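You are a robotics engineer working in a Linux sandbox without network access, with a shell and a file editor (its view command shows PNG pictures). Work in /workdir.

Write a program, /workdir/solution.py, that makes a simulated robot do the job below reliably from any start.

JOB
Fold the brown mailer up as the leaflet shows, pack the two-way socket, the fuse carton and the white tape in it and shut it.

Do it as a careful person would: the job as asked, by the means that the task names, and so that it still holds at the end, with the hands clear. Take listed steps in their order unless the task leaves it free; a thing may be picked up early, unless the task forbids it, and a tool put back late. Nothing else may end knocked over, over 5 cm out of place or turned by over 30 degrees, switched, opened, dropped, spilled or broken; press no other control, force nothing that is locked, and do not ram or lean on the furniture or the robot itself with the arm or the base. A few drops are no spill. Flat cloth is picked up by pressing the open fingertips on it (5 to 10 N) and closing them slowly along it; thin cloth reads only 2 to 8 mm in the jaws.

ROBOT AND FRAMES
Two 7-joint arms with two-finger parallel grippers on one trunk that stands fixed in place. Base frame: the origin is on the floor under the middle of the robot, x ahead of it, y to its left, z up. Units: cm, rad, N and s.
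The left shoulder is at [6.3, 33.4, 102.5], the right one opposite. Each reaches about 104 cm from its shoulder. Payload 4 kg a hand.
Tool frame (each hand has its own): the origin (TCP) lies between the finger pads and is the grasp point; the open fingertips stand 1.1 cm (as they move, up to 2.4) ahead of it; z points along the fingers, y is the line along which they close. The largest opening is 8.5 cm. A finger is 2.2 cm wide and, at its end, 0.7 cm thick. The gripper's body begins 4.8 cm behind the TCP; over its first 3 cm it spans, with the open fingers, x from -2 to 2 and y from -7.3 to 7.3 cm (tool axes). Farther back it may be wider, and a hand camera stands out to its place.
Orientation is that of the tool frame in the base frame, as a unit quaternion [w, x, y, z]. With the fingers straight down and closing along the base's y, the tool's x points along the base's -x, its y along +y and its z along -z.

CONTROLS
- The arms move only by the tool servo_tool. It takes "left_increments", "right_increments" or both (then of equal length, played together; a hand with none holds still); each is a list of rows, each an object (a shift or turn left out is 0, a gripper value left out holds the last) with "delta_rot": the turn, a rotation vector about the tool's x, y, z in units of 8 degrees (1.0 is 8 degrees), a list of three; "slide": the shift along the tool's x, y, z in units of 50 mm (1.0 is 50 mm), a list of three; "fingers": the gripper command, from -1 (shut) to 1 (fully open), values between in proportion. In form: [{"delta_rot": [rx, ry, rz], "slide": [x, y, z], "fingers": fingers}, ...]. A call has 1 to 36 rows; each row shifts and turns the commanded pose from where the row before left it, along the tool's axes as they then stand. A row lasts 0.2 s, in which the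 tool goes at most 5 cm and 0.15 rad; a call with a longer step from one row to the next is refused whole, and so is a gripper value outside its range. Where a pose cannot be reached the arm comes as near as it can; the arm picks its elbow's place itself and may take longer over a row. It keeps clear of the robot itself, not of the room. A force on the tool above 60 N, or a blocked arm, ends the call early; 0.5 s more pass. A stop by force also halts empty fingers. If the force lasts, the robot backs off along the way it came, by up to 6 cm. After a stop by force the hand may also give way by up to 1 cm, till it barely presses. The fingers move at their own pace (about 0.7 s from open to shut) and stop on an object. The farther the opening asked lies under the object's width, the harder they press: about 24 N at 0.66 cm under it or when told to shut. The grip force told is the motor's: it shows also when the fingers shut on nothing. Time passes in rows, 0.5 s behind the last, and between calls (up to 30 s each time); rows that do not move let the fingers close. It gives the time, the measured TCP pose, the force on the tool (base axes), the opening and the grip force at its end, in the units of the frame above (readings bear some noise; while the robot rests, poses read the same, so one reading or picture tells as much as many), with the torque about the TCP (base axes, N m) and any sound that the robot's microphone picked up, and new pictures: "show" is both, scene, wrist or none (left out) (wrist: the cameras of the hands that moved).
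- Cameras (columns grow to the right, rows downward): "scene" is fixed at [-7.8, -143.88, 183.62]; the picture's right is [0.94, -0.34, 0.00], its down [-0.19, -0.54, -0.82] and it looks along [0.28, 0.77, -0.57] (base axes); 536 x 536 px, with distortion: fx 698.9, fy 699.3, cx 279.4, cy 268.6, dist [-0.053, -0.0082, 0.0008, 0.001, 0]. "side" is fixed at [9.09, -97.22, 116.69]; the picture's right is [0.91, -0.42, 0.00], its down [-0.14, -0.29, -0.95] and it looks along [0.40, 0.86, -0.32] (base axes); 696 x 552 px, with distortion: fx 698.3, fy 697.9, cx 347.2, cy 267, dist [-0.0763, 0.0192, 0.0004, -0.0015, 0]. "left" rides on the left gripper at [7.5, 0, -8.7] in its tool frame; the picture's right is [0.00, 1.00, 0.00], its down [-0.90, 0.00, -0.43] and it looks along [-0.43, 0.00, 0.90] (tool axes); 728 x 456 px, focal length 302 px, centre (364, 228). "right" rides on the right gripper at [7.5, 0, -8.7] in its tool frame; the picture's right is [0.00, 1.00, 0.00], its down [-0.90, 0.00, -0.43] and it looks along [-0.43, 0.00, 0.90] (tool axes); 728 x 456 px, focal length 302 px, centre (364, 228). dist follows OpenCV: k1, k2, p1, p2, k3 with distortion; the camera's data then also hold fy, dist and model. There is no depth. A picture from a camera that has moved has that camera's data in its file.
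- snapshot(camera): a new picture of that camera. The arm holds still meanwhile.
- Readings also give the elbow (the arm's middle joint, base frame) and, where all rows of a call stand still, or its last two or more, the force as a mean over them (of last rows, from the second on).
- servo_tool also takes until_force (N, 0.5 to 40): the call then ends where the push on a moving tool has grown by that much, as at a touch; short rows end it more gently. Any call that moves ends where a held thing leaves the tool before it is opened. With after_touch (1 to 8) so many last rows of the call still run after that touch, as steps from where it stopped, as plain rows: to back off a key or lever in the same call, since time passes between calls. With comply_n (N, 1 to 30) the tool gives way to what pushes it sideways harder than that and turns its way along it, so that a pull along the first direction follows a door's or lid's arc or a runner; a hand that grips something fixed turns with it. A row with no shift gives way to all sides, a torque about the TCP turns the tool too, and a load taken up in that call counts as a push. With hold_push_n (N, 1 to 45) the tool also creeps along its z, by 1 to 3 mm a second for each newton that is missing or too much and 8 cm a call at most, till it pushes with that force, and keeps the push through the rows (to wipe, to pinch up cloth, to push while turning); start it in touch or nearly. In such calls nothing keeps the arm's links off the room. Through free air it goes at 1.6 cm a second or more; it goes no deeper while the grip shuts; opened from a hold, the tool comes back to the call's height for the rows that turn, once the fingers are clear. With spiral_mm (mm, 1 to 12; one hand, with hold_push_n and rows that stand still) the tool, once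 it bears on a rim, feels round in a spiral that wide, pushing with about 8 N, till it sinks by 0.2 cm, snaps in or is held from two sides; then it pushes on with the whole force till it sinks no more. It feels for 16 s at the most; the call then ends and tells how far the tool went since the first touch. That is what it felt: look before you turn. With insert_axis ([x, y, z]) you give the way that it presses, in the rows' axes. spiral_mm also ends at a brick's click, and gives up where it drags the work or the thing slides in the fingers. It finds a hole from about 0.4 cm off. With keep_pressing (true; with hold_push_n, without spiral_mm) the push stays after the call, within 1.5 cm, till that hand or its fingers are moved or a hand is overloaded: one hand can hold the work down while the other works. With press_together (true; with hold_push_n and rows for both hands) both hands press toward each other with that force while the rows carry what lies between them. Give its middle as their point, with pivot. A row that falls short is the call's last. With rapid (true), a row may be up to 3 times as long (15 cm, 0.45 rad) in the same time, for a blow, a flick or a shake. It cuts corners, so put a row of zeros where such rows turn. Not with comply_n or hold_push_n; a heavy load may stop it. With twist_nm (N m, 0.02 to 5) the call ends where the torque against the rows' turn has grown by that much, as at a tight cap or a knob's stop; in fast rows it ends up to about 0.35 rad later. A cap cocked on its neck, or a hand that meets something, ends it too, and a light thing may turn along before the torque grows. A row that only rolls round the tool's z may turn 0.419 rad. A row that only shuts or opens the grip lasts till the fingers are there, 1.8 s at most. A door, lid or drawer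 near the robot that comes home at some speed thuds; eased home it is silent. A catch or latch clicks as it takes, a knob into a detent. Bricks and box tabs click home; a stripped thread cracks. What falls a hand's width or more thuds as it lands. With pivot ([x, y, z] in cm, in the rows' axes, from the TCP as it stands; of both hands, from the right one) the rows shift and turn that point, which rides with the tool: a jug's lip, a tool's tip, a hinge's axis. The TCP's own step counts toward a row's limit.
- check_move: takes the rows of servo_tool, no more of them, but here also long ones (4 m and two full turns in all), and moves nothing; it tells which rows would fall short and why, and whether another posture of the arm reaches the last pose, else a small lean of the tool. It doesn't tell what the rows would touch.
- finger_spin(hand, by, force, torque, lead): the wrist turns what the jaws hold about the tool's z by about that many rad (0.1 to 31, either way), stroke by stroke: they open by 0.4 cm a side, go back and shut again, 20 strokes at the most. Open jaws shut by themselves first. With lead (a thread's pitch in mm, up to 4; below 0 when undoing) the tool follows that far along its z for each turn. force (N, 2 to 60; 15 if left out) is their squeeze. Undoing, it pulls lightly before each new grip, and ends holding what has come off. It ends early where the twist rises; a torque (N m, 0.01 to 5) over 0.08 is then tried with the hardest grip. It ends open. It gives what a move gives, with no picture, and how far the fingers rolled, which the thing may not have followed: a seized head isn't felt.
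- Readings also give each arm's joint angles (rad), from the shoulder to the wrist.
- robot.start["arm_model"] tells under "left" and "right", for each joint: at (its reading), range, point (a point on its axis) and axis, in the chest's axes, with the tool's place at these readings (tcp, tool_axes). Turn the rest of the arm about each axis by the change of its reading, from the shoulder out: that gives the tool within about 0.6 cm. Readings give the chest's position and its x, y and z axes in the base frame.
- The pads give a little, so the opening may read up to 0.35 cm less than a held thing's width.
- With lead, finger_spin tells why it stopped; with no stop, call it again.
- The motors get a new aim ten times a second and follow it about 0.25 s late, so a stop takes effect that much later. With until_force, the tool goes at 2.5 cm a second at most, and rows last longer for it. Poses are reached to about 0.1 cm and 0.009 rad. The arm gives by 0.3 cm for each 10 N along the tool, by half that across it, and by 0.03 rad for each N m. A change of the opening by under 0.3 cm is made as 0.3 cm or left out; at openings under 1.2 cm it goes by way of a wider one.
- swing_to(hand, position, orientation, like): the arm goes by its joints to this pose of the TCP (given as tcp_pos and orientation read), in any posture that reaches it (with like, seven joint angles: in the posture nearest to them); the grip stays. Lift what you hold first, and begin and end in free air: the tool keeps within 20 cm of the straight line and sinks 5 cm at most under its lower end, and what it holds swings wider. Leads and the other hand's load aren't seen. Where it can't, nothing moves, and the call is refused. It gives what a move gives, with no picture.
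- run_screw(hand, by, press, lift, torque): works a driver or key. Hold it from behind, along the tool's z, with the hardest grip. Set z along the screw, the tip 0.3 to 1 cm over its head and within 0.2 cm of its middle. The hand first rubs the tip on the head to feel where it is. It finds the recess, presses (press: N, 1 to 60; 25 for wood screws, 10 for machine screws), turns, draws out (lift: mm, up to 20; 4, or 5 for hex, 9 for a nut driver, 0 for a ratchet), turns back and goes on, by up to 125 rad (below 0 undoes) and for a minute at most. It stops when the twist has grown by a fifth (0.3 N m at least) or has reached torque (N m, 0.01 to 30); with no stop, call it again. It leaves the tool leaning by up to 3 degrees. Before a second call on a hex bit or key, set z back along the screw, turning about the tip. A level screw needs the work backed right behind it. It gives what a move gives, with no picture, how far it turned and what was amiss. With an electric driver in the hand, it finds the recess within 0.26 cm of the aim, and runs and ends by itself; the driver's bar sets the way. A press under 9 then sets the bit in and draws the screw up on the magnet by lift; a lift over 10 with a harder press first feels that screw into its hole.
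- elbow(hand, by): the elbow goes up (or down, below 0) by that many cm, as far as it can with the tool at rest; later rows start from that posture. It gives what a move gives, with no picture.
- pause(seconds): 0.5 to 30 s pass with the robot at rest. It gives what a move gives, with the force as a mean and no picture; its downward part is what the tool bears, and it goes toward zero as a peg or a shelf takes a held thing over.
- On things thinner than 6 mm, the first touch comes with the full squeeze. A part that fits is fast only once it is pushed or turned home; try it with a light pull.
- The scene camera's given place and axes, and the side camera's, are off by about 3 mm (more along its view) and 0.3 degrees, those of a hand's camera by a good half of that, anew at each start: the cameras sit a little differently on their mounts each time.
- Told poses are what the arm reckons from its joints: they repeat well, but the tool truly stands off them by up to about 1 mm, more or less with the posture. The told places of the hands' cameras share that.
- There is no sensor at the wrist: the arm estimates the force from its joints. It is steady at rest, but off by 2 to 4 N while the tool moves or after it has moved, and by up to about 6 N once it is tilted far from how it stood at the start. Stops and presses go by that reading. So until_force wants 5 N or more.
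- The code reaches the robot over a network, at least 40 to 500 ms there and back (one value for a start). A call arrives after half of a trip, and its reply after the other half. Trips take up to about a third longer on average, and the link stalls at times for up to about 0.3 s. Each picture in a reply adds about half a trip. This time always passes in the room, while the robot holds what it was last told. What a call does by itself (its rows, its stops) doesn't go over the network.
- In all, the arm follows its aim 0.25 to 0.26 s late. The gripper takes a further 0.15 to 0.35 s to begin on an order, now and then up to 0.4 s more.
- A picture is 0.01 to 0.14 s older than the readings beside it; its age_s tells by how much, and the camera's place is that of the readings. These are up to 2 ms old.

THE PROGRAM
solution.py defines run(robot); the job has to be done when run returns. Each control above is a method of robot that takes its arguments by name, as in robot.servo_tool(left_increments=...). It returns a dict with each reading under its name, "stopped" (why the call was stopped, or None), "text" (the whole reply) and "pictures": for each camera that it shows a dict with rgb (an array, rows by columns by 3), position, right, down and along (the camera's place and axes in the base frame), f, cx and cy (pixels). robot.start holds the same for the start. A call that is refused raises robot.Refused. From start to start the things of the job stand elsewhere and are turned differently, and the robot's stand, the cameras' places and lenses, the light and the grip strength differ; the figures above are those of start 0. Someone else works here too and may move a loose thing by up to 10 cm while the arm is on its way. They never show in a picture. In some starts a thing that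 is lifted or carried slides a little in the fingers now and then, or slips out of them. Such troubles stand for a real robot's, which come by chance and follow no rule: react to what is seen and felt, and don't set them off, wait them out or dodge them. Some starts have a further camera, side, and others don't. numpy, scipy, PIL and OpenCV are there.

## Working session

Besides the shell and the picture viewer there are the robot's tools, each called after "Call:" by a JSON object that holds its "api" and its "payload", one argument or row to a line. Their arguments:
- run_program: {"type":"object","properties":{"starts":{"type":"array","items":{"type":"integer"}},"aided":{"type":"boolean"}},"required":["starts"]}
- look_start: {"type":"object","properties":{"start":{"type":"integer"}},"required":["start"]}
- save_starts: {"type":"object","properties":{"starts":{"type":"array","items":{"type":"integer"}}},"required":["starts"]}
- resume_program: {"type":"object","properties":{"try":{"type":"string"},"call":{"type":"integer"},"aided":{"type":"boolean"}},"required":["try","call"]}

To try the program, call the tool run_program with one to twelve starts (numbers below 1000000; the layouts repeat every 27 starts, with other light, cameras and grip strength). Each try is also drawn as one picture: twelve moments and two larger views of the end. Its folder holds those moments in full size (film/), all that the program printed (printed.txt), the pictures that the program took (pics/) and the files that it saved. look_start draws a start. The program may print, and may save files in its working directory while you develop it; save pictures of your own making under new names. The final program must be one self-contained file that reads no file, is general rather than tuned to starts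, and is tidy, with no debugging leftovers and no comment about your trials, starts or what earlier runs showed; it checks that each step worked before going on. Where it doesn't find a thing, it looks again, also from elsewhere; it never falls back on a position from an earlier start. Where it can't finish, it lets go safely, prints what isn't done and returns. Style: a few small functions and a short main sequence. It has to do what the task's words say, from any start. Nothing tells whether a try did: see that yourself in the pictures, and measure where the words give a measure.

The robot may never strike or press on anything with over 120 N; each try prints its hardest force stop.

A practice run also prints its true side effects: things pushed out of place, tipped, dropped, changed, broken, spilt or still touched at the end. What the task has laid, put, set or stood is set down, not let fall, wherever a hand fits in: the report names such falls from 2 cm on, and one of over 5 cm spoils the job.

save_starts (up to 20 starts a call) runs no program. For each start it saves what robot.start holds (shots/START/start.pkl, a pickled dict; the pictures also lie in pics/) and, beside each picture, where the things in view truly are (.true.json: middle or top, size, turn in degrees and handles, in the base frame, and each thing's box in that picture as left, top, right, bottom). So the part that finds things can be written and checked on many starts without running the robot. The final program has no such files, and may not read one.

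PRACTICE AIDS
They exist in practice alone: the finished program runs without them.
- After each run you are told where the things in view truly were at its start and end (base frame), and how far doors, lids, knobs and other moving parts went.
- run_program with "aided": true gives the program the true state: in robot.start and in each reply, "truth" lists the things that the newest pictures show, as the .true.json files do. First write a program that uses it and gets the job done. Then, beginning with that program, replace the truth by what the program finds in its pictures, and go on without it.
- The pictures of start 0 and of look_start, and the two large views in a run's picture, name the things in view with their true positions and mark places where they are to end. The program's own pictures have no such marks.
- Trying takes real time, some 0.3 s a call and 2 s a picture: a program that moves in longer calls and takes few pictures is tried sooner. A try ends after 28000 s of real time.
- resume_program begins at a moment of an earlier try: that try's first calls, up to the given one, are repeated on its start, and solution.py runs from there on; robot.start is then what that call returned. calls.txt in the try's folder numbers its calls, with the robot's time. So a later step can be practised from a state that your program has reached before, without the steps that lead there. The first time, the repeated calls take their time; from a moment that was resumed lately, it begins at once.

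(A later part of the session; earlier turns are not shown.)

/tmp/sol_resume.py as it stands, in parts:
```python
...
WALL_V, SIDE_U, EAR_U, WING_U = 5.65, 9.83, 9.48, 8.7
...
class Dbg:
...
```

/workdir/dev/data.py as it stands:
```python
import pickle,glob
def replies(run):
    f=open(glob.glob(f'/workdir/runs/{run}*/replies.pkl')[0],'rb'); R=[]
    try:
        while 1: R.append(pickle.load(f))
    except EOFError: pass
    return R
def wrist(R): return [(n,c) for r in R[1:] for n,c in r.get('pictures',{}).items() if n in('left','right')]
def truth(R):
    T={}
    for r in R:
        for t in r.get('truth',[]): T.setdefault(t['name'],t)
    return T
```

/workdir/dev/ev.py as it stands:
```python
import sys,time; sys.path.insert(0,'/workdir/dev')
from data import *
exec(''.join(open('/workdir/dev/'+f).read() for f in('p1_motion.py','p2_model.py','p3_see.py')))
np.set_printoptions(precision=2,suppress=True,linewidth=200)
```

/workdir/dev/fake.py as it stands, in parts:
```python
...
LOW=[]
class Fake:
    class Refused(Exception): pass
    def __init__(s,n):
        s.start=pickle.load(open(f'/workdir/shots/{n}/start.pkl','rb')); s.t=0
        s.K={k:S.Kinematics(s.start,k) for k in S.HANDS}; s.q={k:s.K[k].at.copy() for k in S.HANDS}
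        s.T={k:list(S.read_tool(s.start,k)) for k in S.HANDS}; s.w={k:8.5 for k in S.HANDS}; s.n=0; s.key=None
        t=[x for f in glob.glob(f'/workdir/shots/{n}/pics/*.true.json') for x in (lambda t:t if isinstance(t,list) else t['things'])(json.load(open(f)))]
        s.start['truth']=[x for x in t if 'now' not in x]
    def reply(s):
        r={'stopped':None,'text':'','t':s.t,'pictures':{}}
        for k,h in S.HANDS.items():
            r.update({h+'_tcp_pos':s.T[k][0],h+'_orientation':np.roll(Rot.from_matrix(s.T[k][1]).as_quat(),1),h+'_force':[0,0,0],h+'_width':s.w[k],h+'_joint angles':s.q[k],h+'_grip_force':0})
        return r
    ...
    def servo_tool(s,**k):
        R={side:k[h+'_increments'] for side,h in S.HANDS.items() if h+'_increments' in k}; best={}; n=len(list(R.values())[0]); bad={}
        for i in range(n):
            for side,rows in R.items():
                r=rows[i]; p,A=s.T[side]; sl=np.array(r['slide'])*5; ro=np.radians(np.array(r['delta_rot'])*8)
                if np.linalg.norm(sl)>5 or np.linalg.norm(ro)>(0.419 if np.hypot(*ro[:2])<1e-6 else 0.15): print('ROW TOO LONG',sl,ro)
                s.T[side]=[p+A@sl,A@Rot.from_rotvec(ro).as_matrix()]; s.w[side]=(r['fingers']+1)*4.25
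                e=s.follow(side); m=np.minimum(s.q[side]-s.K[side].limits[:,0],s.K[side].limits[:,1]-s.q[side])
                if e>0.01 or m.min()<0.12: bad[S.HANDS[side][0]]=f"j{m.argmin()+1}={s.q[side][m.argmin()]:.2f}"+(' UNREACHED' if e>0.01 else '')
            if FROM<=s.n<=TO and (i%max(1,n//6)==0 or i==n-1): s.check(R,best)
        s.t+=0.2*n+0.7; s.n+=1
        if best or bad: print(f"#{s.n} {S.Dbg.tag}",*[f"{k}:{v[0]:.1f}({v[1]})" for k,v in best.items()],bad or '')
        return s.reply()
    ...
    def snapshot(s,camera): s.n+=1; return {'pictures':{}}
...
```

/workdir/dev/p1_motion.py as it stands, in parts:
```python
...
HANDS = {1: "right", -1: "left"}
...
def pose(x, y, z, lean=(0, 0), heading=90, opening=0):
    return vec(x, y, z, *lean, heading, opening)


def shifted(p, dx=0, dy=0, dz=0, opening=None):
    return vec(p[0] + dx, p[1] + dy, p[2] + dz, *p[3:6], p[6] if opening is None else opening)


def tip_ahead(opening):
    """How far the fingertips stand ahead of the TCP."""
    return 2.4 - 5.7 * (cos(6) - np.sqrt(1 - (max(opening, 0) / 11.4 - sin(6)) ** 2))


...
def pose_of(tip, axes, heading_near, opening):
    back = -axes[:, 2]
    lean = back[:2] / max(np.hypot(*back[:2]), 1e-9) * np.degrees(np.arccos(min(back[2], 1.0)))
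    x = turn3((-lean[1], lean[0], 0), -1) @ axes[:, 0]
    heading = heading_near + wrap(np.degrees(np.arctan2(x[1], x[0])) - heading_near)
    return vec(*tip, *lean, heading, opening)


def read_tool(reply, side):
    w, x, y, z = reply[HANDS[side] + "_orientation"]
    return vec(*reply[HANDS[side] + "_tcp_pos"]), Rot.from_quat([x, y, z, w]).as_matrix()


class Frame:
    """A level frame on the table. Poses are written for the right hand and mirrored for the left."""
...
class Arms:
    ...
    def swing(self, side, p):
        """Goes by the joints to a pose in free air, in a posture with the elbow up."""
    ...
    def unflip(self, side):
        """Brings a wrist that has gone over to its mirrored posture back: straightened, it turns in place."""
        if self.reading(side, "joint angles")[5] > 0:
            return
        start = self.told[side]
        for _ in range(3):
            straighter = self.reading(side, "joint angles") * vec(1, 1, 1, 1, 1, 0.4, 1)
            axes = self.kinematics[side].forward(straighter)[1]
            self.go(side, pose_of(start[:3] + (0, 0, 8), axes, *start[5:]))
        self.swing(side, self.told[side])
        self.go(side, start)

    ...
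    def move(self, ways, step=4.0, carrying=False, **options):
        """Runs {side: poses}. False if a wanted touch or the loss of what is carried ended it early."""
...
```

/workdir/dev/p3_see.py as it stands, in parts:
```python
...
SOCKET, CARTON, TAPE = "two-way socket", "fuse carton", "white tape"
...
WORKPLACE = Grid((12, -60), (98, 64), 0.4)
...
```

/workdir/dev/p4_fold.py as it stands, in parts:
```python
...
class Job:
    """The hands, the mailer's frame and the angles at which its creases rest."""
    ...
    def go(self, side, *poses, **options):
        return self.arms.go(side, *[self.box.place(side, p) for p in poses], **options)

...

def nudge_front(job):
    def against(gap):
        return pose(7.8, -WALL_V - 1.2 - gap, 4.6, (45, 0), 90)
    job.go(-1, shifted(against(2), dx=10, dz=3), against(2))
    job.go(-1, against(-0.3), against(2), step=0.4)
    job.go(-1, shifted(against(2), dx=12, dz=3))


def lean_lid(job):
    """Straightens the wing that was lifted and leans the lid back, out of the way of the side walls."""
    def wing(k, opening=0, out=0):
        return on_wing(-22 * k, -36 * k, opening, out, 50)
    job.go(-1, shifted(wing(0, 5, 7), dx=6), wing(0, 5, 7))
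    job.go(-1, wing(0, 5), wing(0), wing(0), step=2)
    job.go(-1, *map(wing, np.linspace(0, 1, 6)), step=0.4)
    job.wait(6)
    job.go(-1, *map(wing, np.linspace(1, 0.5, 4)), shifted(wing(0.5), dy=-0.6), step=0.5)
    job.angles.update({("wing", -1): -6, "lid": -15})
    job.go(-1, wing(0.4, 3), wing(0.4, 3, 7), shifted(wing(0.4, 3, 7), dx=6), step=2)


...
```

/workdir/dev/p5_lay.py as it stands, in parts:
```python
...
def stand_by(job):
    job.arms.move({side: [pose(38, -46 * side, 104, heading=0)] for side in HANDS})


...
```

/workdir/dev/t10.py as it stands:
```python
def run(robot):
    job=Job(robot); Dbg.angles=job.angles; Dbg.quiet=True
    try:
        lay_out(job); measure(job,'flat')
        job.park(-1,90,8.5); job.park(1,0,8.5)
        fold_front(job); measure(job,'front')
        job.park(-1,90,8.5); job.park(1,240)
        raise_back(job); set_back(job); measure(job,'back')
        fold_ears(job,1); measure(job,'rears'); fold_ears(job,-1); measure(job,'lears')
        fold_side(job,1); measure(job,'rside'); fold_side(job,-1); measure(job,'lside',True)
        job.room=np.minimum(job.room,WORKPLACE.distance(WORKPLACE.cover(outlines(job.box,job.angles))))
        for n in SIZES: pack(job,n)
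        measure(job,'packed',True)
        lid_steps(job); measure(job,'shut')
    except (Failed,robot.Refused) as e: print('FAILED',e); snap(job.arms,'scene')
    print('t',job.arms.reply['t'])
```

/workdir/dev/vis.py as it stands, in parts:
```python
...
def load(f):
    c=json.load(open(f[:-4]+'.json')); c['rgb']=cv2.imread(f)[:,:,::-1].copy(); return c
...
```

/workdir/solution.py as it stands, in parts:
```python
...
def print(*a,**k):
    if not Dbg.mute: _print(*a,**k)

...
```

```bash
cd /workdir; cat >> dev/d5.py <<'E'
def go_dry():
    global lay_out,find_item,fit_mailer,cover
    Job.view=lambda s,side:s.robot.snapshot(camera='x')
    def lay_out(job):
        job.arms.move({s:[pose(*job.arms.told[s][:2],110,heading=job.arms.told[s][5])] for s in HANDS})
        for s in sorted(HANDS,key=lambda s:abs(job.arms.told[s][1])): job.arms.swing(s,pose(48,-24*s,110,heading=0))
        stand_by(job); job.box=Dbg.box=Frame(float(os.environ.get('X',44)),0,72,-90); job.room=WORKPLACE.x*0+20
        job.items={SOCKET:Frame(67,-23,72,float(os.environ.get('Y',100))),CARTON:Frame(50,-35,72,-60),TAPE:Frame(70,37,72,0)}; Dbg.job=job
    find_item=lambda v,n,*a,**k:Dbg.job.items[n]
    fit_mailer=lambda v,f,a:f
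    cover=lambda *a:(1,1)
E
sed -i 's/^def run(robot):$/def run(robot):\n    if Dbg.dry: go_dry()/' dev/t10.py
sed -i 's/s.w\[side\]=(r\[.fingers.\]+1)\*4.25/s.w[side]=(r["fingers"]+1)*4.25/; s/h+._width.:s.w\[k\]/h+"_width":max(s.w[k],3.7)/' dev/fake.py
dev/all; time (X=38 dev/dry 0 2>&1 | cut -c1-170 | tail -150)
```

```text
#23  {'r': 'j4=2.47'}
#24  {'r': 'j4=2.41'}
#57  l/table:0.5(coup-) 
#58  l/table:0.6(coup-) 
#68  l/lwing:-0.1(knuck-) 
#69  l/lwing:0.2(cam) 
#92  {'r': 'j4=2.47'}
#93  {'r': 'j4=2.43'}
#116  {'l': 'j4=2.46'}
#117  {'l': 'j4=2.42'}
#121  {'l': 'j4=2.53 UNREACHED'}
#122  {'l': 'j4=2.53 UNREACHED'}
#123  {'l': 'j4=2.48'}
#124  {'l': 'j4=2.44'}
#153  HANDS:1.1(l.driv-/r.fing+) 
#154  HANDS:1.1(l.driv-/r.coup+) {'r': 'j4=2.42'}
#155  HANDS:1.0(l.driv-/r.coup+) 
#156  HANDS:1.1(l.cam/r.base) 
#157  HANDS:1.0(l.cam/r.base) {'r': 'j4=2.42'}
#158  HANDS:1.0(l.cam/r.base) 
#160  HANDS:1.1(l.cam/r.base) 
#161  {'r': 'j4=2.42'}
#162  {'r': 'j4=2.42'}
#166  {'r': 'j4=2.53 UNREACHED'}
#167  {'r': 'j4=2.53 UNREACHED'}
time 530.0999999999999 calls 168
real	0m59.934s
user	0m58.301s
sys	0m0.702s
```

```bash
cd /workdir; python3 - <<'E'
s=open('dev/fake.py').read()
s=s.replace('''print(f"#{s.n} {S.Dbg.tag}",''','''print(f"#{s.n}:{where()}",''')
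s=s.replace("class Fake:",'''def where():
    import traceback
    return '>'.join(f"{f.name}{f.lineno if i==0 else ''}" for i,f in enumerate([f for f in traceback.extract_stack() if f.filename.endswith('solution.py') and f.name not in('run','dmove','move','go','both','call','g')]))
class Fake:''')
open('dev/fake.py','w').write(s)
E
sed -i "s/    except (Failed,robot.Refused) as e: print('FAILED',e); snap(job.arms,'scene')/    except (Failed,robot.Refused) as e: (_print if Dbg.dry else print)('FAILED',e); snap(job.arms,'scene')/" dev/t10.py; dev/all
(FROM=9999 X=38 dev/dry 0 2>&1 | cut -c1-170 | tail -50) & (FROM=9999 X=44 dev/dry 0 2>&1 | cut -c1-170 | tail -50 > /tmp/o2); wait; echo; cat /tmp/o2; python3 -c "
exec(open('dev/ev.py').read())
print(pickle.load(open('shots/0/start.pkl','rb'))['arm_model']['right']['range'])"
```

```text
#23:fold_front543 {'r': 'j4=2.47'}
#24:fold_front544 {'r': 'j4=2.41'}
#92:fold_ears652 {'r': 'j4=2.47'}
#93:fold_ears653 {'r': 'j4=2.43'}
#116:fold_ears652 {'l': 'j4=2.46'}
#117:fold_ears653 {'l': 'j4=2.42'}
#121:fold_ears660>nudge_front {'l': 'j4=2.53 UNREACHED'}
#122:fold_ears660>nudge_front {'l': 'j4=2.53 UNREACHED'}
#123:fold_ears660>nudge_front {'l': 'j4=2.48'}
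#124:fold_ears661>lean_lid {'l': 'j4=2.44'}
#154:fold_side700 {'r': 'j4=2.42'}
#157:fold_side703 {'r': 'j4=2.42'}
#161:fold_side708 {'r': 'j4=2.42'}
#162:fold_side712 {'r': 'j4=2.42'}
#166:fold_side714>park>unflip {'r': 'j4=2.53 UNREACHED'}
#167:fold_side714>park>unflip {'r': 'j4=2.53 UNREACHED'}
FAILED a pose is out of reach
time 530.0999999999999 calls 168

#166:fold_side714>park>unflip {'r': 'j4=2.53 UNREACHED'}
#167:fold_side714>park>unflip {'r': 'j4=2.53 UNREACHED'}
FAILED a pose is out of reach
time 529.4999999999999 calls 168
[[-3.05433, 3.05433], [-2.19911, 2.19911], [-3.05433, 3.05433], [0.03491, 2.53073], [-3.05433, 3.05433], [-2.04204, 2.04204], [-3.05433, 3.05433]]
```

```bash
cd /workdir; python3 - <<'E'
exec(open('dev/ev.py').read())
R=replies('045_start1')
for h in ('left','right'):
    last=1
    for i,r in enumerate(R):
        if h+'_joint angles' in r:
            q=r[h+'_joint angles']; s=np.sign(q[5])
            if s!=last: print(h,i,r['t'],np.round(r[h+'_tcp_pos']),np.round(q,2))
            last=s
print(len(R))
E
grep -n "swing" runs/045_start1/calls.txt
```

```text
left 125 483.2 [46. -8. 81.] [-0.18  1.18 -0.87  2.07  0.48 -0.37  2.35]
left 129 499.1 [42.  4. 86.] [-0.07  0.66 -0.8   1.92  0.32  0.55  2.04]
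left 150 563.9 [42.  9. 77.] [ 1.44  0.86  0.89  2.29  1.07 -0.3   1.17]
left 198 714.3 [49. 26. 92.] [ 1.    0.86  0.09  2.34  1.62  1.31 -0.97]
right 26 91.1 [32. -8. 75.] [ 1.28  0.7   0.29  2.39 -0.94 -0.19 -1.7 ]
right 27 98.3 [42. -7. 79.] [ 1.26  0.68  0.64  2.18 -0.88  0.16 -1.5 ]
right 123 476.9 [43. -9. 77.] [ 1.33  0.78  0.72  2.28  0.75 -0.18  1.52]
right 132 504.6 [42. -9. 84.] [ 0.44  0.51 -0.3   2.    0.49  0.57  2.05]
right 152 569.4 [47.  8. 81.] [-0.21  1.22 -0.94  2.07  0.29 -0.35  2.57]
right 156 585.7 [42. -4. 86.] [ 0.02  0.61 -0.66  1.92  0.13  0.53  2.22]
267
1:1 12.3 s swing_to
2:2 23.5 s swing_to
6:6 35.1 s swing_to
10:10 49.6 s swing_to
11:11 50.9 s swing_to
198:198 714.3 s swing_to
```

```bash
cd /workdir; python3 - <<'E'
s=open('dev/p1_motion.py').read()
s=s.replace("pose_of(start[:3] + (0, 0, 8), axes, *start[5:])","pose_of((50, start[1], start[2] + 8), axes, *start[5:])")
open('dev/p1_motion.py','w').write(s)
s=open('dev/p4_fold.py').read()
old=s[s.index('def nudge_front'):s.index('def lean_lid')]
s=s.replace(old,'''def nudge_front(job):
    def against(gap):
        return pose(7.8, -WALL_V - 1.2 - gap, 4.6, (63, 0), 90)
    job.go(-1, shifted(against(2), dx=10), against(2))
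    job.go(-1, against(-0.3), against(2), step=0.4)
    job.go(-1, shifted(against(2), dx=14))


''')
open('dev/p4_fold.py','w').write(s)
E
dev/all; (FROM=9999 X=37.5 dev/dry 0 2>&1 | cut -c1-170 | tail -50) & (FROM=114 X=44 dev/dry 0 2>&1 | cut -c1-170 | tail -70 > /tmp/o2); wait; echo; cat /tmp/o2
```

```text
#23:fold_front543 {'r': 'j4=2.47'}
#24:fold_front544 {'r': 'j4=2.41'}
#88:fold_ears653 {'r': 'j4=2.41'}
#90:fold_ears656 {'r': 'j4=2.42'}
#92:fold_ears652 {'r': 'j4=2.48'}
#93:fold_ears653 {'r': 'j4=2.42'}
#116:fold_ears652 {'l': 'j4=2.47'}
#117:fold_ears653 {'l': 'j4=2.41'}
#121:fold_ears660>nudge_front {'l': 'j4=2.47'}
#122:fold_ears660>nudge_front {'l': 'j4=2.47'}
#123:fold_ears660>nudge_front {'l': 'j4=2.45'}
#154:fold_side700 {'r': 'j4=2.43'}
#157:fold_side703 {'r': 'j4=2.43'}
#161:fold_side708 {'r': 'j4=2.43'}
#162:fold_side712 {'r': 'j4=2.43'}
#172:measure1161>look>park {'l': 'j5=2.97'}
#173:measure1161>look>park>unflip {'l': 'j5=3.05'}
#174:measure1161>look>park>unflip {'l': 'j5=3.05'}
#175:measure1161>look>park>unflip {'l': 'j5=3.05'}
#196:fold_side695 {'l': 'j7=3.02'}
#197:fold_side696 {'l': 'j7=2.96'}
#198:fold_side698 {'l': 'j7=2.94'}
#199:fold_side700 {'l': 'j4=2.42'}
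#202:fold_side703 {'l': 'j4=2.42'}
#206:fold_side708 {'l': 'j4=2.42'}
time 1025.3999999999992 calls 344

#153:fold_side698 HANDS:1.1(l.driv-/r.fing+) 
#154:fold_side700 HANDS:1.1(l.driv-/r.coup+) 
#155:fold_side701>let_go HANDS:1.0(l.driv-/r.coup+) 
#156:fold_side702 HANDS:1.1(l.cam/r.base) 
#157:fold_side703 HANDS:1.0(l.cam/r.base) 
#158:fold_side704 HANDS:1.0(l.cam/r.base) 
#160:fold_side707 HANDS:1.1(l.cam/r.base) 
#182:fold_side691>hold r/rtop:0.5(coup-) r/rinner:0.5(coup-) 
#183:fold_side691>hold r/rtop:0.5(coup-) r/rinner:0.5(coup-) 
#184:fold_side692>prise_up r/rtop:0.5(coup-) r/rinner:0.5(coup-) 
#185:fold_side692>prise_up r/rtop:0.5(coup-) r/rinner:0.5(coup-) 
#186:fold_side692>prise_up r/rtop:0.5(coup-) r/rinner:0.5(coup-) 
#188:fold_side692>prise_up r/rtop:0.5(coup-) r/rinner:0.5(coup-) 
#189:fold_side694>park r/rtop:0.5(coup-) r/rinner:0.5(coup-) 
#190:fold_side694>park r/rtop:0.5(coup-) r/rinner:0.5(coup-) 
#191:fold_side695 r/rtop:0.5(coup-) r/rinner:0.5(coup-) 
#192:fold_side696 r/rtop:0.5(coup-) r/rinner:0.5(coup-) 
#193:fold_side698 r/rtop:0.5(coup-) r/rinner:0.5(coup-) HANDS:1.1(l.fing-/r.driv+) 
#194:fold_side700 HANDS:1.1(l.coup-/r.driv+) r/rtop:0.5(coup-) r/rinner:0.5(coup-) 
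#195:fold_side701>let_go HANDS:1.0(l.coup-/r.driv+) 
#196:fold_side702 HANDS:1.1(l.base/r.cam) 
#197:fold_side703 HANDS:1.0(l.base/r.cam) 
#198:fold_side704 HANDS:1.0(l.base/r.cam) 
#200:fold_side707 HANDS:1.1(l.base/r.cam) 
#203:fold_side712 l/ltop:0.5(knuck-) l/linner:0.5(knuck-) 
#224:pack1058>put_in>set_down r/rtop:0.6(coup-) r/rinner:0.6(coup-) 
#243:pack1058>put_in>set_down r/ltop:0.6(coup+) r/linner:0.6(coup+) 
#290:lid_steps798>fold_wing r/rwing:-0.1(knuck+) 
#305:lid_steps802>fold_wing l/lwing:-0.1(knuck-) 
#319:lid_steps806>shut_lid l/tuck:-0.1(knuck-) 
time 1009.7999999999994 calls 339
```

Call:
{"api": "run_program", "payload": {
  "starts": [0,4],
  "aided": true
}}

```text
start 0: the program ran to its end; ended at 1002 s after 358 calls; force stops 0; side effects: order fuses was dropped, not set down; fuse carton was let fall 5 cm into its place; picture: runs/048_start0/film.png
truly, at the start (base frame, cm): brown mailer middle [31.0, -16.2, 72.1], turned -93.0 degrees; two-way socket middle [53.8, -25.4, 73.3], turned -116.0 degrees; brown mailer inside top [31.4, -16.2, 72.3], turned -93.0 degrees; fuse carton middle [64.7, -31.6, 72.9], turned 77.0 degrees; white tape middle [44.8, 14.1, 72.9], turned -154.0 degrees; brown mailer left inner wall middle [32.2, 3.7, 72.2], turned to -0.0 degrees (shut 90.0, open 0.0); brown mailer left wall top middle [32.0, 0.3, 72.2], turned to -0.0 degrees (shut 90.0, open 0.0); brown mailer left back ear middle [40.4, -4.7, 72.2], turned to 0.0 degrees (shut 90.0, open 0.0); brown mailer left outer wall middle [31.8, -3.2, 72.2], turned to -0.0 degrees (shut 90.0, open 0.0); brown mailer left lid wing middle [49.1, -6.2, 72.1], turned to 0.0 degrees (shut 90.0, open 0.0); brown mailer right lid wing middle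 [47.9, -28.2, 72.1], turned to 0.0 degrees (shut 90.0, open 0.0); brown mailer left front ear middle [23.1, -3.7, 72.2], turned to -0.0 degrees (shut 90.0, open 0.0); brown mailer back wall middle [39.8, -16.7, 72.1], turned to -0.0 degrees (shut 90.0, open 0.0); brown mailer right back ear middle [39.0, -28.6, 72.1], turned to 0.0 degrees (shut 90.0, open 0.0); brown mailer right inner wall middle [29.9, -36.1, 72.2], turned to -0.0 degrees (shut 90.0, open 0.0); brown mailer lid middle [48.5, -17.2, 72.1], turned to -0.0 degrees (shut 90.0, open 0.0)
truly, at the end (base frame, cm): brown mailer middle [51.3, 0.3, 72.1], turned -91.0 degrees; two-way socket middle [51.8, -5.6, 73.3], turned -3.0 degrees; brown mailer inside top [51.7, 0.3, 72.3], turned -91.0 degrees; fuse carton middle [51.3, -1.9, 74.2], turned -2.0 degrees; white tape middle [46.6, 29.6, 72.9], turned -154.0 degrees; red plug shell middle [54.8, 52.9, 74.2], turned -90.0 degrees; green plug shell middle [54.8, 60.2, 74.2], turned -50.0 degrees; yellow plug shell middle [62.1, 52.9, 74.2], turned -70.0 degrees; blue plug shell middle [62.1, 60.2, 74.2], turned -30.0 degrees; brown mailer left inner wall middle [51.7, 20.2, 72.2], turned to 0.4 degrees (shut 90.0, open 0.0)
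truly, parts that move: brown mailer left inner wall turns from 90 (shut) to 0 (open) degrees: -0 at the start, -0 to 0.4 on the way, 0.4 at the end; brown mailer left wall top turns from 90 (shut) to 0 (open) degrees: -0 at the start, -0 to 0.3 on the way, 0.2 at the end; brown mailer left back ear turns from 90 (shut) to 0 (open) degrees: 0 at the start, -52.7 to 144.1 on the way, 84.7 at the end; brown mailer left outer wall turns from 90 (shut) to 0 (open) degrees: -0 at the start, -0 to 0.5 on the way, 0.1 at the end; brown mailer left lid wing turns from 90 (shut) to 0 (open) degrees: 0 at the start, -21.6 to 35.4 on the way, -4 at the end; brown mailer right lid wing turns from 90 (shut) to 0 (open) degrees: 0 at the start, 0 to 0.2 on the way, 0.2 at the end; brown mailer left front ear turns from 90 (shut) to 0 (open) degrees: -0 at the start, -47.7 to 148.5 on the way, 88.4 at the end; brown mailer back wall turns from 90 (shut) to 0 (open) degrees: -0 at the start, -0 to 154.4 on the way, 86.3 at the end
#10 read_scene (30.9,-16.4,-93) e(-0.15,-0.15,-0.4) edge 21 two-(53.8,-25.5,244) fuse(64.8,-31.8,78) whit(44.4,14.1,-10)
#10 find_spot 1 [ 55. -34.]
#17 pick right two-way socket True w=3.67
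#30 read_scene (30.8,-16.3,-93) e(-0.20,-0.10,-0.2) edge 21 two-(55.3,-33.9,244) fuse(64.8,-31.8,78) whit(44.5,14.2,-10)
#30 find_spot -1 [46. 30.]
#37 pick left white tape True w=4.72
#50 read_scene (30.8,-16.2,-94) e(-0.20,-0.05,-0.6) edge 21 two-(55.3,-34.0,244) fuse(64.8,-31.8,78) whit(46.3,29.6,-10)
#57 slide_blank (30.8,-16.2,-94)(38.0,-0.0,-90)(38.0,-0.0,-90)
#65 read_scene (37.6,-0.1,-90) e(-0.15,-0.20,-0.4) edge 21 two-(55.3,-34.0,244) fuse(64.8,-31.8,78) whit(46.3,29.6,-10)
#71 LOOK flat fit  e(-0.10,-0.25,-0.8) box  e(0.30,-0.10,0.0) 0.94 M(0.0,0.0) y0 
#100 LOOK front fit  e(-0.20,-0.25,-0.2) box  e(-0.20,-0.00,-1.0) 0.93 M(-0.0,0.2) y1 fw=90 lfe=-25 rfe=-25
#140 LOOK back fit  e(-0.95,-0.30,-1.0) box  e(0.00,0.20,-1.0) 0.85 M(0.2,-0.0) y1 lbe=-28 lfe=-25 lwing=14 rbe=-28 rfe=-25
#164 LOOK rears fit  e(-0.10,-0.20,0.2) box  e(0.00,0.20,-1.0) 0.95 M(0.2,-0.0) y1 lfe=-25 lwing=14 rbe=87 rfe=90
#197 LOOK lears fit  e(-0.10,-0.30,-0.2) box  e(0.10,0.20,-1.0) 0.88 M(0.2,-0.1) y1 lbe=85 lfe=88 lwing=-4 rfe=90
#232 LOOK rside fit  e(-0.20,-0.40,0.0) box  e(-0.50,-0.10,2.0) 0.83 M(-0.1,0.5) y-2 lfe=88 lwing=-4 rbe=88 rfe=89
#268 LOOK lside fit  e(0.00,-0.35,-0.6) box  e(1.70,-0.30,1.0) 0.97 M(-0.3,13.3) y-1 lbe=85 lfe=88 lwing=-4 rbe=87 rfe=89
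#275 pick right two-way socket True w=3.67
two-way socket (array([5.24, 0.3 , 0.3 ]), np.int64(176))
#294 pick right fuse carton True w=4.00
  !! ['stopped in row 28 (right hand): the held thing left the tool; the commanded pose is now the measured one']
#309 pick right fuse carton False w=6.28
#322 pick right fuse carton False w=6.28
#335 pick right fuse carton False w=6.28
#348 pick right fuse carton False w=6.28
FAILED the fuse carton is not packed
snap M(-0.3,-0.0) y1 
t 1001.1

start 4: the program ran to its end; ended at 798 s after 263 calls; force stops 0; side effects: order socket is still touched; picture: runs/048_start4/film.png
truly, at the start (base frame, cm): brown mailer middle [53.9, -11.9, 72.1], turned -102.0 degrees; two-way socket middle [47.8, -39.9, 73.0], turned 170.0 degrees; brown mailer inside top [54.3, -12.0, 72.3], turned -102.0 degrees; fuse carton middle [62.6, -35.1, 72.9], turned -49.0 degrees; white tape middle [63.3, 23.0, 72.9], turned 0.0 degrees; brown mailer left inner wall middle [58.2, 7.6, 72.1], turned to 0.0 degrees (shut 90.0, open 0.0); brown mailer left wall top middle [57.4, 4.2, 72.1], turned to 0.0 degrees (shut 90.0, open 0.0); brown mailer left outer wall middle [56.7, 0.8, 72.1], turned to -0.0 degrees (shut 90.0, open 0.0); brown mailer left front ear middle [48.0, 1.7, 72.1], turned to -0.0 degrees (shut 90.0, open 0.0); brown mailer left back ear middle [64.9, -2.0, 72.1], turned to 0.0 degrees (shut 90.0, open 0.0); brown mailer right inner wall middle [49.7, -31.3, 72.1], turned to 0.0 degrees (shut 90.0, open 0.0); brown mailer right wall top middle [50.4, -28.0, 72.1], turned to 0.0 degrees (shut 90.0, open 0.0); brown mailer right outer wall middle [51.1, -24.6, 72.1], turned to -0.0 degrees (shut 90.0,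 open 0.0); brown mailer front wall middle [45.3, -10.0, 72.1], turned to 0.0 degrees (shut 90.0, open 0.0); brown mailer right back ear middle [59.8, -25.5, 72.1], turned to 0.0 degrees (shut 90.0, open 0.0); brown mailer right front ear middle [42.9, -21.8, 72.1], turned to -0.0 degrees (shut 90.0, open 0.0)
truly, at the end (base frame, cm): brown mailer middle [48.2, 1.7, 72.1], turned -105.0 degrees; two-way socket middle [29.1, -29.3, 75.8], turned 170.0 degrees; brown mailer inside top [48.6, 1.6, 72.3], turned -105.0 degrees; fuse carton middle [62.6, -35.1, 72.9], turned -49.0 degrees; white tape middle [53.7, 29.6, 72.9], turned -1.0 degrees; brown mailer right inner wall middle [43.0, -17.5, 72.2], turned to 0.0 degrees (shut 90.0, open 0.0); brown mailer right wall top middle [43.9, -14.2, 72.2], turned to -0.1 degrees (shut 90.0, open 0.0); brown mailer left lid wing middle [59.1, 10.2, 83.5], turned to -3.7 degrees (shut 90.0, open 0.0); brown mailer right front ear middle [36.8, -7.6, 72.9], turned to -0.0 degrees (shut 90.0, open 0.0); brown mailer left inner wall middle [53.3, 21.0, 72.2], turned to -0.0 degrees (shut 90.0, open 0.0); brown mailer left wall top middle [52.4, 17.6, 72.2], turned to -0.0 degrees (shut 90.0, open 0.0); brown mailer right outer wall middle [44.8, -10.8, 72.2], turned to 0.0 degrees (shut 90.0, open 0.0); brown mailer left back ear middle [54.4, 10.8, 75.4], turned to 68.2 degrees (shut 90.0, open 0.0); brown mailer left front ear middle [43.0, 15.5, 72.9], turned to 0.1 degrees (shut 90.0, open 0.0); brown mailer left outer wall middle [51.5, 14.3, 72.2], turned to 0.0 degrees (shut 90.0, open 0.0); brown mailer right back ear middle [49.0, -8.6, 75.4], turned to 84.2 degrees (shut 90.0, open 0.0)
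truly, parts that move: brown mailer left inner wall turns from 90 (shut) to 0 (open) degrees: 0 at the start, 0 to 0 on the way, -0 at the end; brown mailer left wall top turns from 90 (shut) to 0 (open) degrees: 0 at the start, 0 to 0 on the way, -0 at the end; brown mailer left outer wall turns from 90 (shut) to 0 (open) degrees: -0 at the start, -0 to 0.4 on the way, 0 at the end; brown mailer left front ear turns from 90 (shut) to 0 (open) degrees: -0 at the start, -0 to 0.2 on the way, 0.1 at the end; brown mailer left back ear turns from 90 (shut) to 0 (open) degrees: 0 at the start, -53.1 to 143.9 on the way, 68.2 at the end; brown mailer right inner wall turns from 90 (shut) to 0 (open) degrees: 0 at the start, 0 to 0.7 on the way, 0 at the end; brown mailer right wall top turns from 90 (shut) to 0 (open) degrees: 0 at the start, -0.7 to 0 on the way, -0.1 at the end; brown mailer right outer wall turns from 90 (shut) to 0 (open) degrees: -0 at the start, -0.1 to 0.3 on the way, 0 at the end
#10 read_scene (53.9,-12.0,-102) e(0.05,-0.10,-0.4) edge 36 two-(47.9,-40.0,350) fuse(62.8,-35.2,310) whit(63.3,23.1,-10)
#10 find_spot -1 [54. 30.]
#17 pick left white tape True w=4.67
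#30 read_scene (54.0,-12.0,-102) e(0.05,-0.10,-0.4) edge 36 two-(47.9,-39.9,350) fuse(62.8,-35.2,310) whit(53.7,29.7,-10)
#37 slide_blank (54.0,-12.0,-102)(44.4,-0.0,-90)(44.4,-0.0,-90)
#45 read_scene (44.5,-0.1,-90) e(0.00,-0.05,-0.4) edge 36 two-(47.9,-40.0,350) fuse(62.8,-35.2,310) whit(53.7,29.7,-10)
#51 LOOK flat fit  e(-0.15,-0.20,0.0) box  e(-0.10,-0.00,0.0) 0.97 M(0.0,0.0) y0 
#80 LOOK front fit  e(-0.20,-0.20,0.4) box  e(-0.40,-0.00,0.0) 0.98 M(-0.0,0.4) y0 
#120 LOOK back fit  e(-1.20,-0.10,0.0) box  e(-0.20,0.10,0.0) 0.90 M(0.1,0.2) y0 lbe=-27 lwing=17 rbe=-27
#144 LOOK rears fit  e(-0.20,-0.20,0.8) box  e(-0.20,0.10,0.0) 0.98 M(0.1,0.2) y0 lbe=-27 lwing=17 rbe=86
#177 LOOK lears fit  e(-0.50,-0.20,1.2) box  e(-0.10,-0.00,0.0) 0.96 M(-0.0,0.1) y0 lbe=85 lwing=-4 rbe=86
#217 LOOK rside fit  e(-0.30,-0.40,0.0) box  e(-0.30,-0.00,-1.0) 0.99 M(-0.0,0.3) y1 lbe=85 lwing=-4 rbe=84
#253 LOOK lside fit  e(-1.80,2.60,-14.6) box  e(4.80,-1.70,15.0) 0.96 M(-1.7,3.8) y-15 lbe=68 lwing=-4 rbe=84
#261 pick right two-way socket True w=3.68
FAILED a pose is out of reach
snap M(1.4,2.8) y15 lbe=68 lwing=-4 rbe=84
t 797.4
```

View /workdir/runs/048_start4/film.png

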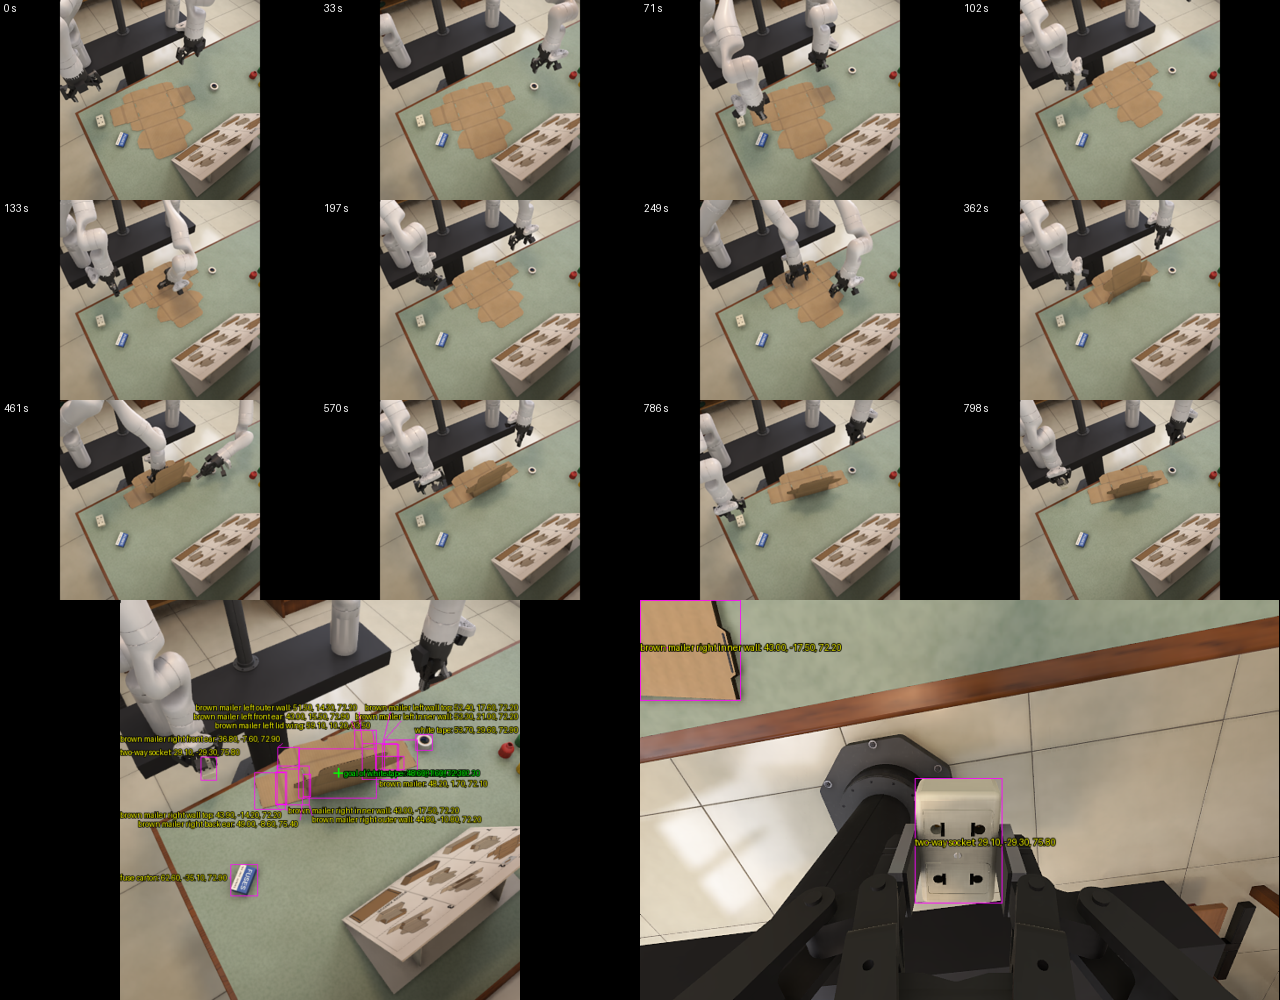

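```bash
cd /workdir; cat > dev/show.py <<'E'
import sys
exec(open('/workdir/dev/ev.py').read())
R=replies(sys.argv[1]); a,b=int(sys.argv[2]),int(sys.argv[3]); hs=sys.argv[4] if len(sys.argv)>4 else 'lr'
for i in range(a,b+1):
    r=R[i]; o=[]
    for s,h in HANDS.items():
        if h[0] in hs and h+'_tcp_pos' in r:
            tcp,ax=read_tool(r,s); w=r[h+'_width']; tip=tcp+ax[:,2]*tip_ahead(w); j=tip+ax[:,1]*w/2*s
            o.append(f"{h[0]} tip{tip-(0,0,72)} jaw{j-(0,0,72)} w{w} F{np.array(r[h+'_force'])}")
    if o: print(i,r['t'],*o,(r['stopped'] or '')[:60])
E
python3 dev/show.py 048_start4 54 68 r; python3 dev/show.py 045_start1 18 28 r;  python3 dev/show.py 048_start0 74 88 r
```

```text
54 125.9 r tip[ 41.45 -27.06  11.89] jaw[ 45.13 -29.16  11.89] w8.48 F[-0.8  0.4 -0.3] 
55 130.4 r tip[ 41.45 -27.03  11.94] jaw[ 37.21 -27.02  11.93] w8.48 F[-1.8  0.7 -1.2] 
56 133.0 r tip[ 41.44 -27.01  11.94] jaw[ 37.2  -27.02  11.93] w8.48 F[-0.6  0.  -1.2] 
57 134.6 r tip[ 41.39 -27.01  11.96] jaw[ 37.15 -27.02  11.95] w8.48 F[-0.7  0.1 -1. ] 
58 135.6 r tip[ 41.4  -27.02  11.94] jaw[ 37.16 -27.03  11.93] w8.48 F[-0.6  0.  -0.8] 
59 138.3 r tip[35.59 -2.62  0.97] jaw[31.36 -2.63  0.7 ] w8.48 F[-1.1  1.3 -0.5] 
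60 140.8 r tip[37.13 -2.69  0.07] jaw[32.86 -2.72 -0.13] w8.56 F[-12.2  -1.    0.6] 
61 146.0 r tip[38.21 -2.77  3.9 ] jaw[33.99 -2.79  3.2 ] w8.56 F[-9.6 -2.1 -0.8] 
62 149.8 r tip[38.24 -2.76  3.94] jaw[34.02 -2.78  3.24] w8.56 F[-9.1 -2.1  0. ] 
63 151.8 r tip[35.63 -2.56  4.12] jaw[31.46 -2.57  3.36] w8.48 F[-0.9  1.4  0.3] 
64 153.3 r tip[32.75 -7.5   0.84] jaw[31.34 -7.5   0.27] w3.04 F[-2.6  0.7 -0.3] 
65 160.3 r tip[43.42 -7.48  4.79] jaw[42.01 -7.48  4.22] w3.04 F[-2.5  0.9 -1. ] 
66 164.6 r tip[44.85 -7.53  2.69] jaw[43.44 -7.54  2.13] w3.04 F[-2.7  0.9 -1.1] 
67 175.4 r tip[44.86 -7.47  2.77] jaw[43.45 -7.47  2.2 ] w3.04 F[-2.7  1.5 -0.9] 
68 178.4 r tip[39.05 -7.45  5.73] jaw[37.64 -7.45  5.16] w3.04 F[-2.9 -0.5 -2.3] 
18 70.1 r tip[ 36.04 -18.01   9.9 ] jaw[ 36.04 -18.01   9.9 ] w0.0 F[-0.1 -0.2 -0.9] 
19 71.8 r tip[ 36.   -18.     9.93] jaw[ 36.   -18.     9.93] w0.0 F[-0.2 -0.1 -0.9] 
20 73.0 r tip[ 36.01 -18.01   9.92] jaw[ 36.01 -18.01   9.92] w0.0 F[-0.2 -0.1 -0.8] 
21 75.3 r tip[35.28 -2.56  0.92] jaw[31.03 -2.54  0.67] w8.51 F[-0.3 -0.5  1.2] 
22 77.9 r tip[36.56 -2.63  0.18] jaw[32.28 -2.65  0.02] w8.57 F[-13.1  -0.5   4.6] 
23 83.3 r tip[37.64 -2.76  3.88] jaw[33.41 -2.8   3.2 ] w8.57 F[-11.2  -3.2  -0.1] 
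24 87.2 r tip[37.68 -2.75  3.91] jaw[33.45 -2.79  3.23] w8.57 F[-10.9  -3.3   0.4] 
25 89.4 r tip[35.23 -2.66  4.06] jaw[31.04 -2.66  3.29] w8.51 F[ 0.3 -0.4 -0.5] 
26 91.1 r tip[32.43 -7.54  0.82] jaw[31.02 -7.54  0.25] w3.04 F[ 0.9 -0.7  0.8] 
27 98.3 r tip[42.99 -7.42  4.91] jaw[41.56 -7.42  4.33] w3.08 F[-3.8 -0.7  4.1] 
28 102.6 r tip[44.07 -7.4   3.19] jaw[42.54 -7.4   2.59] w3.29 F[-9.5 -1.9 14.5] 
74 160.4 r tip[ 35.11 -26.94  11.91] jaw[ 38.82 -29.05  11.91] w8.53 F[ 1.1  1.  -1.5] 
75 165.0 r tip[ 35.06 -26.97  11.93] jaw[ 30.8  -26.95  11.93] w8.53 F[ 0.6 -2.2  0.1] 
76 167.7 r tip[ 35.07 -26.97  11.94] jaw[ 30.8  -26.97  11.94] w8.53 F[ 0.6 -2.2  0.3] 
77 169.2 r tip[ 35.01 -26.96  11.95] jaw[ 30.75 -26.96  11.94] w8.53 F[ 0.5 -2.2  0.5] 
78 170.1 r tip[ 35.03 -26.97  11.94] jaw[ 30.77 -26.97  11.93] w8.53 F[ 0.6 -2.1  0.4] 
79 172.7 r tip[29.23 -2.55  0.91] jaw[24.97 -2.54  0.64] w8.53 F[ 0.2 -0.9 -0.1] 
80 175.1 r tip[30.43 -2.72  0.13] jaw[26.16 -2.77 -0.04] w8.55 F[-15.   -2.5   4.3] 
81 180.2 r tip[31.57 -2.75  3.97] jaw[27.36 -2.82  3.28] w8.55 F[-14.5  -2.8   2.9] 
82 183.9 r tip[31.64 -2.73  4.04] jaw[27.43 -2.79  3.35] w8.55 F[-13.3  -3.3   3.6] 
83 185.8 r tip[29.26 -2.54  4.13] jaw[25.07 -2.56  3.34] w8.53 F[-1.1 -1.4  1.4] 
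84 187.4 r tip[26.39 -7.46  0.83] jaw[25.02 -7.46  0.28] w2.95 F[ 0.5 -1.7  0.8] 
85 194.3 r tip[37.   -7.34  4.86] jaw[35.61 -7.35  4.3 ] w3.0 F[-4.3 -1.5  3.6] 
86 198.4 r tip[38.1  -7.31  3.16] jaw[36.59 -7.32  2.56] w3.25 F[-11.1  -0.5  13.1] 
87 209.3 r tip[38.42 -7.34  3.04] jaw[36.99 -7.34  2.46] w3.08 F[-5.7 -0.3  8.7] 
88 212.3 r tip[32.72 -7.45  5.71] jaw[31.36 -7.45  5.16] w2.95 F[-1.3 -1.2 -0.1] 
```

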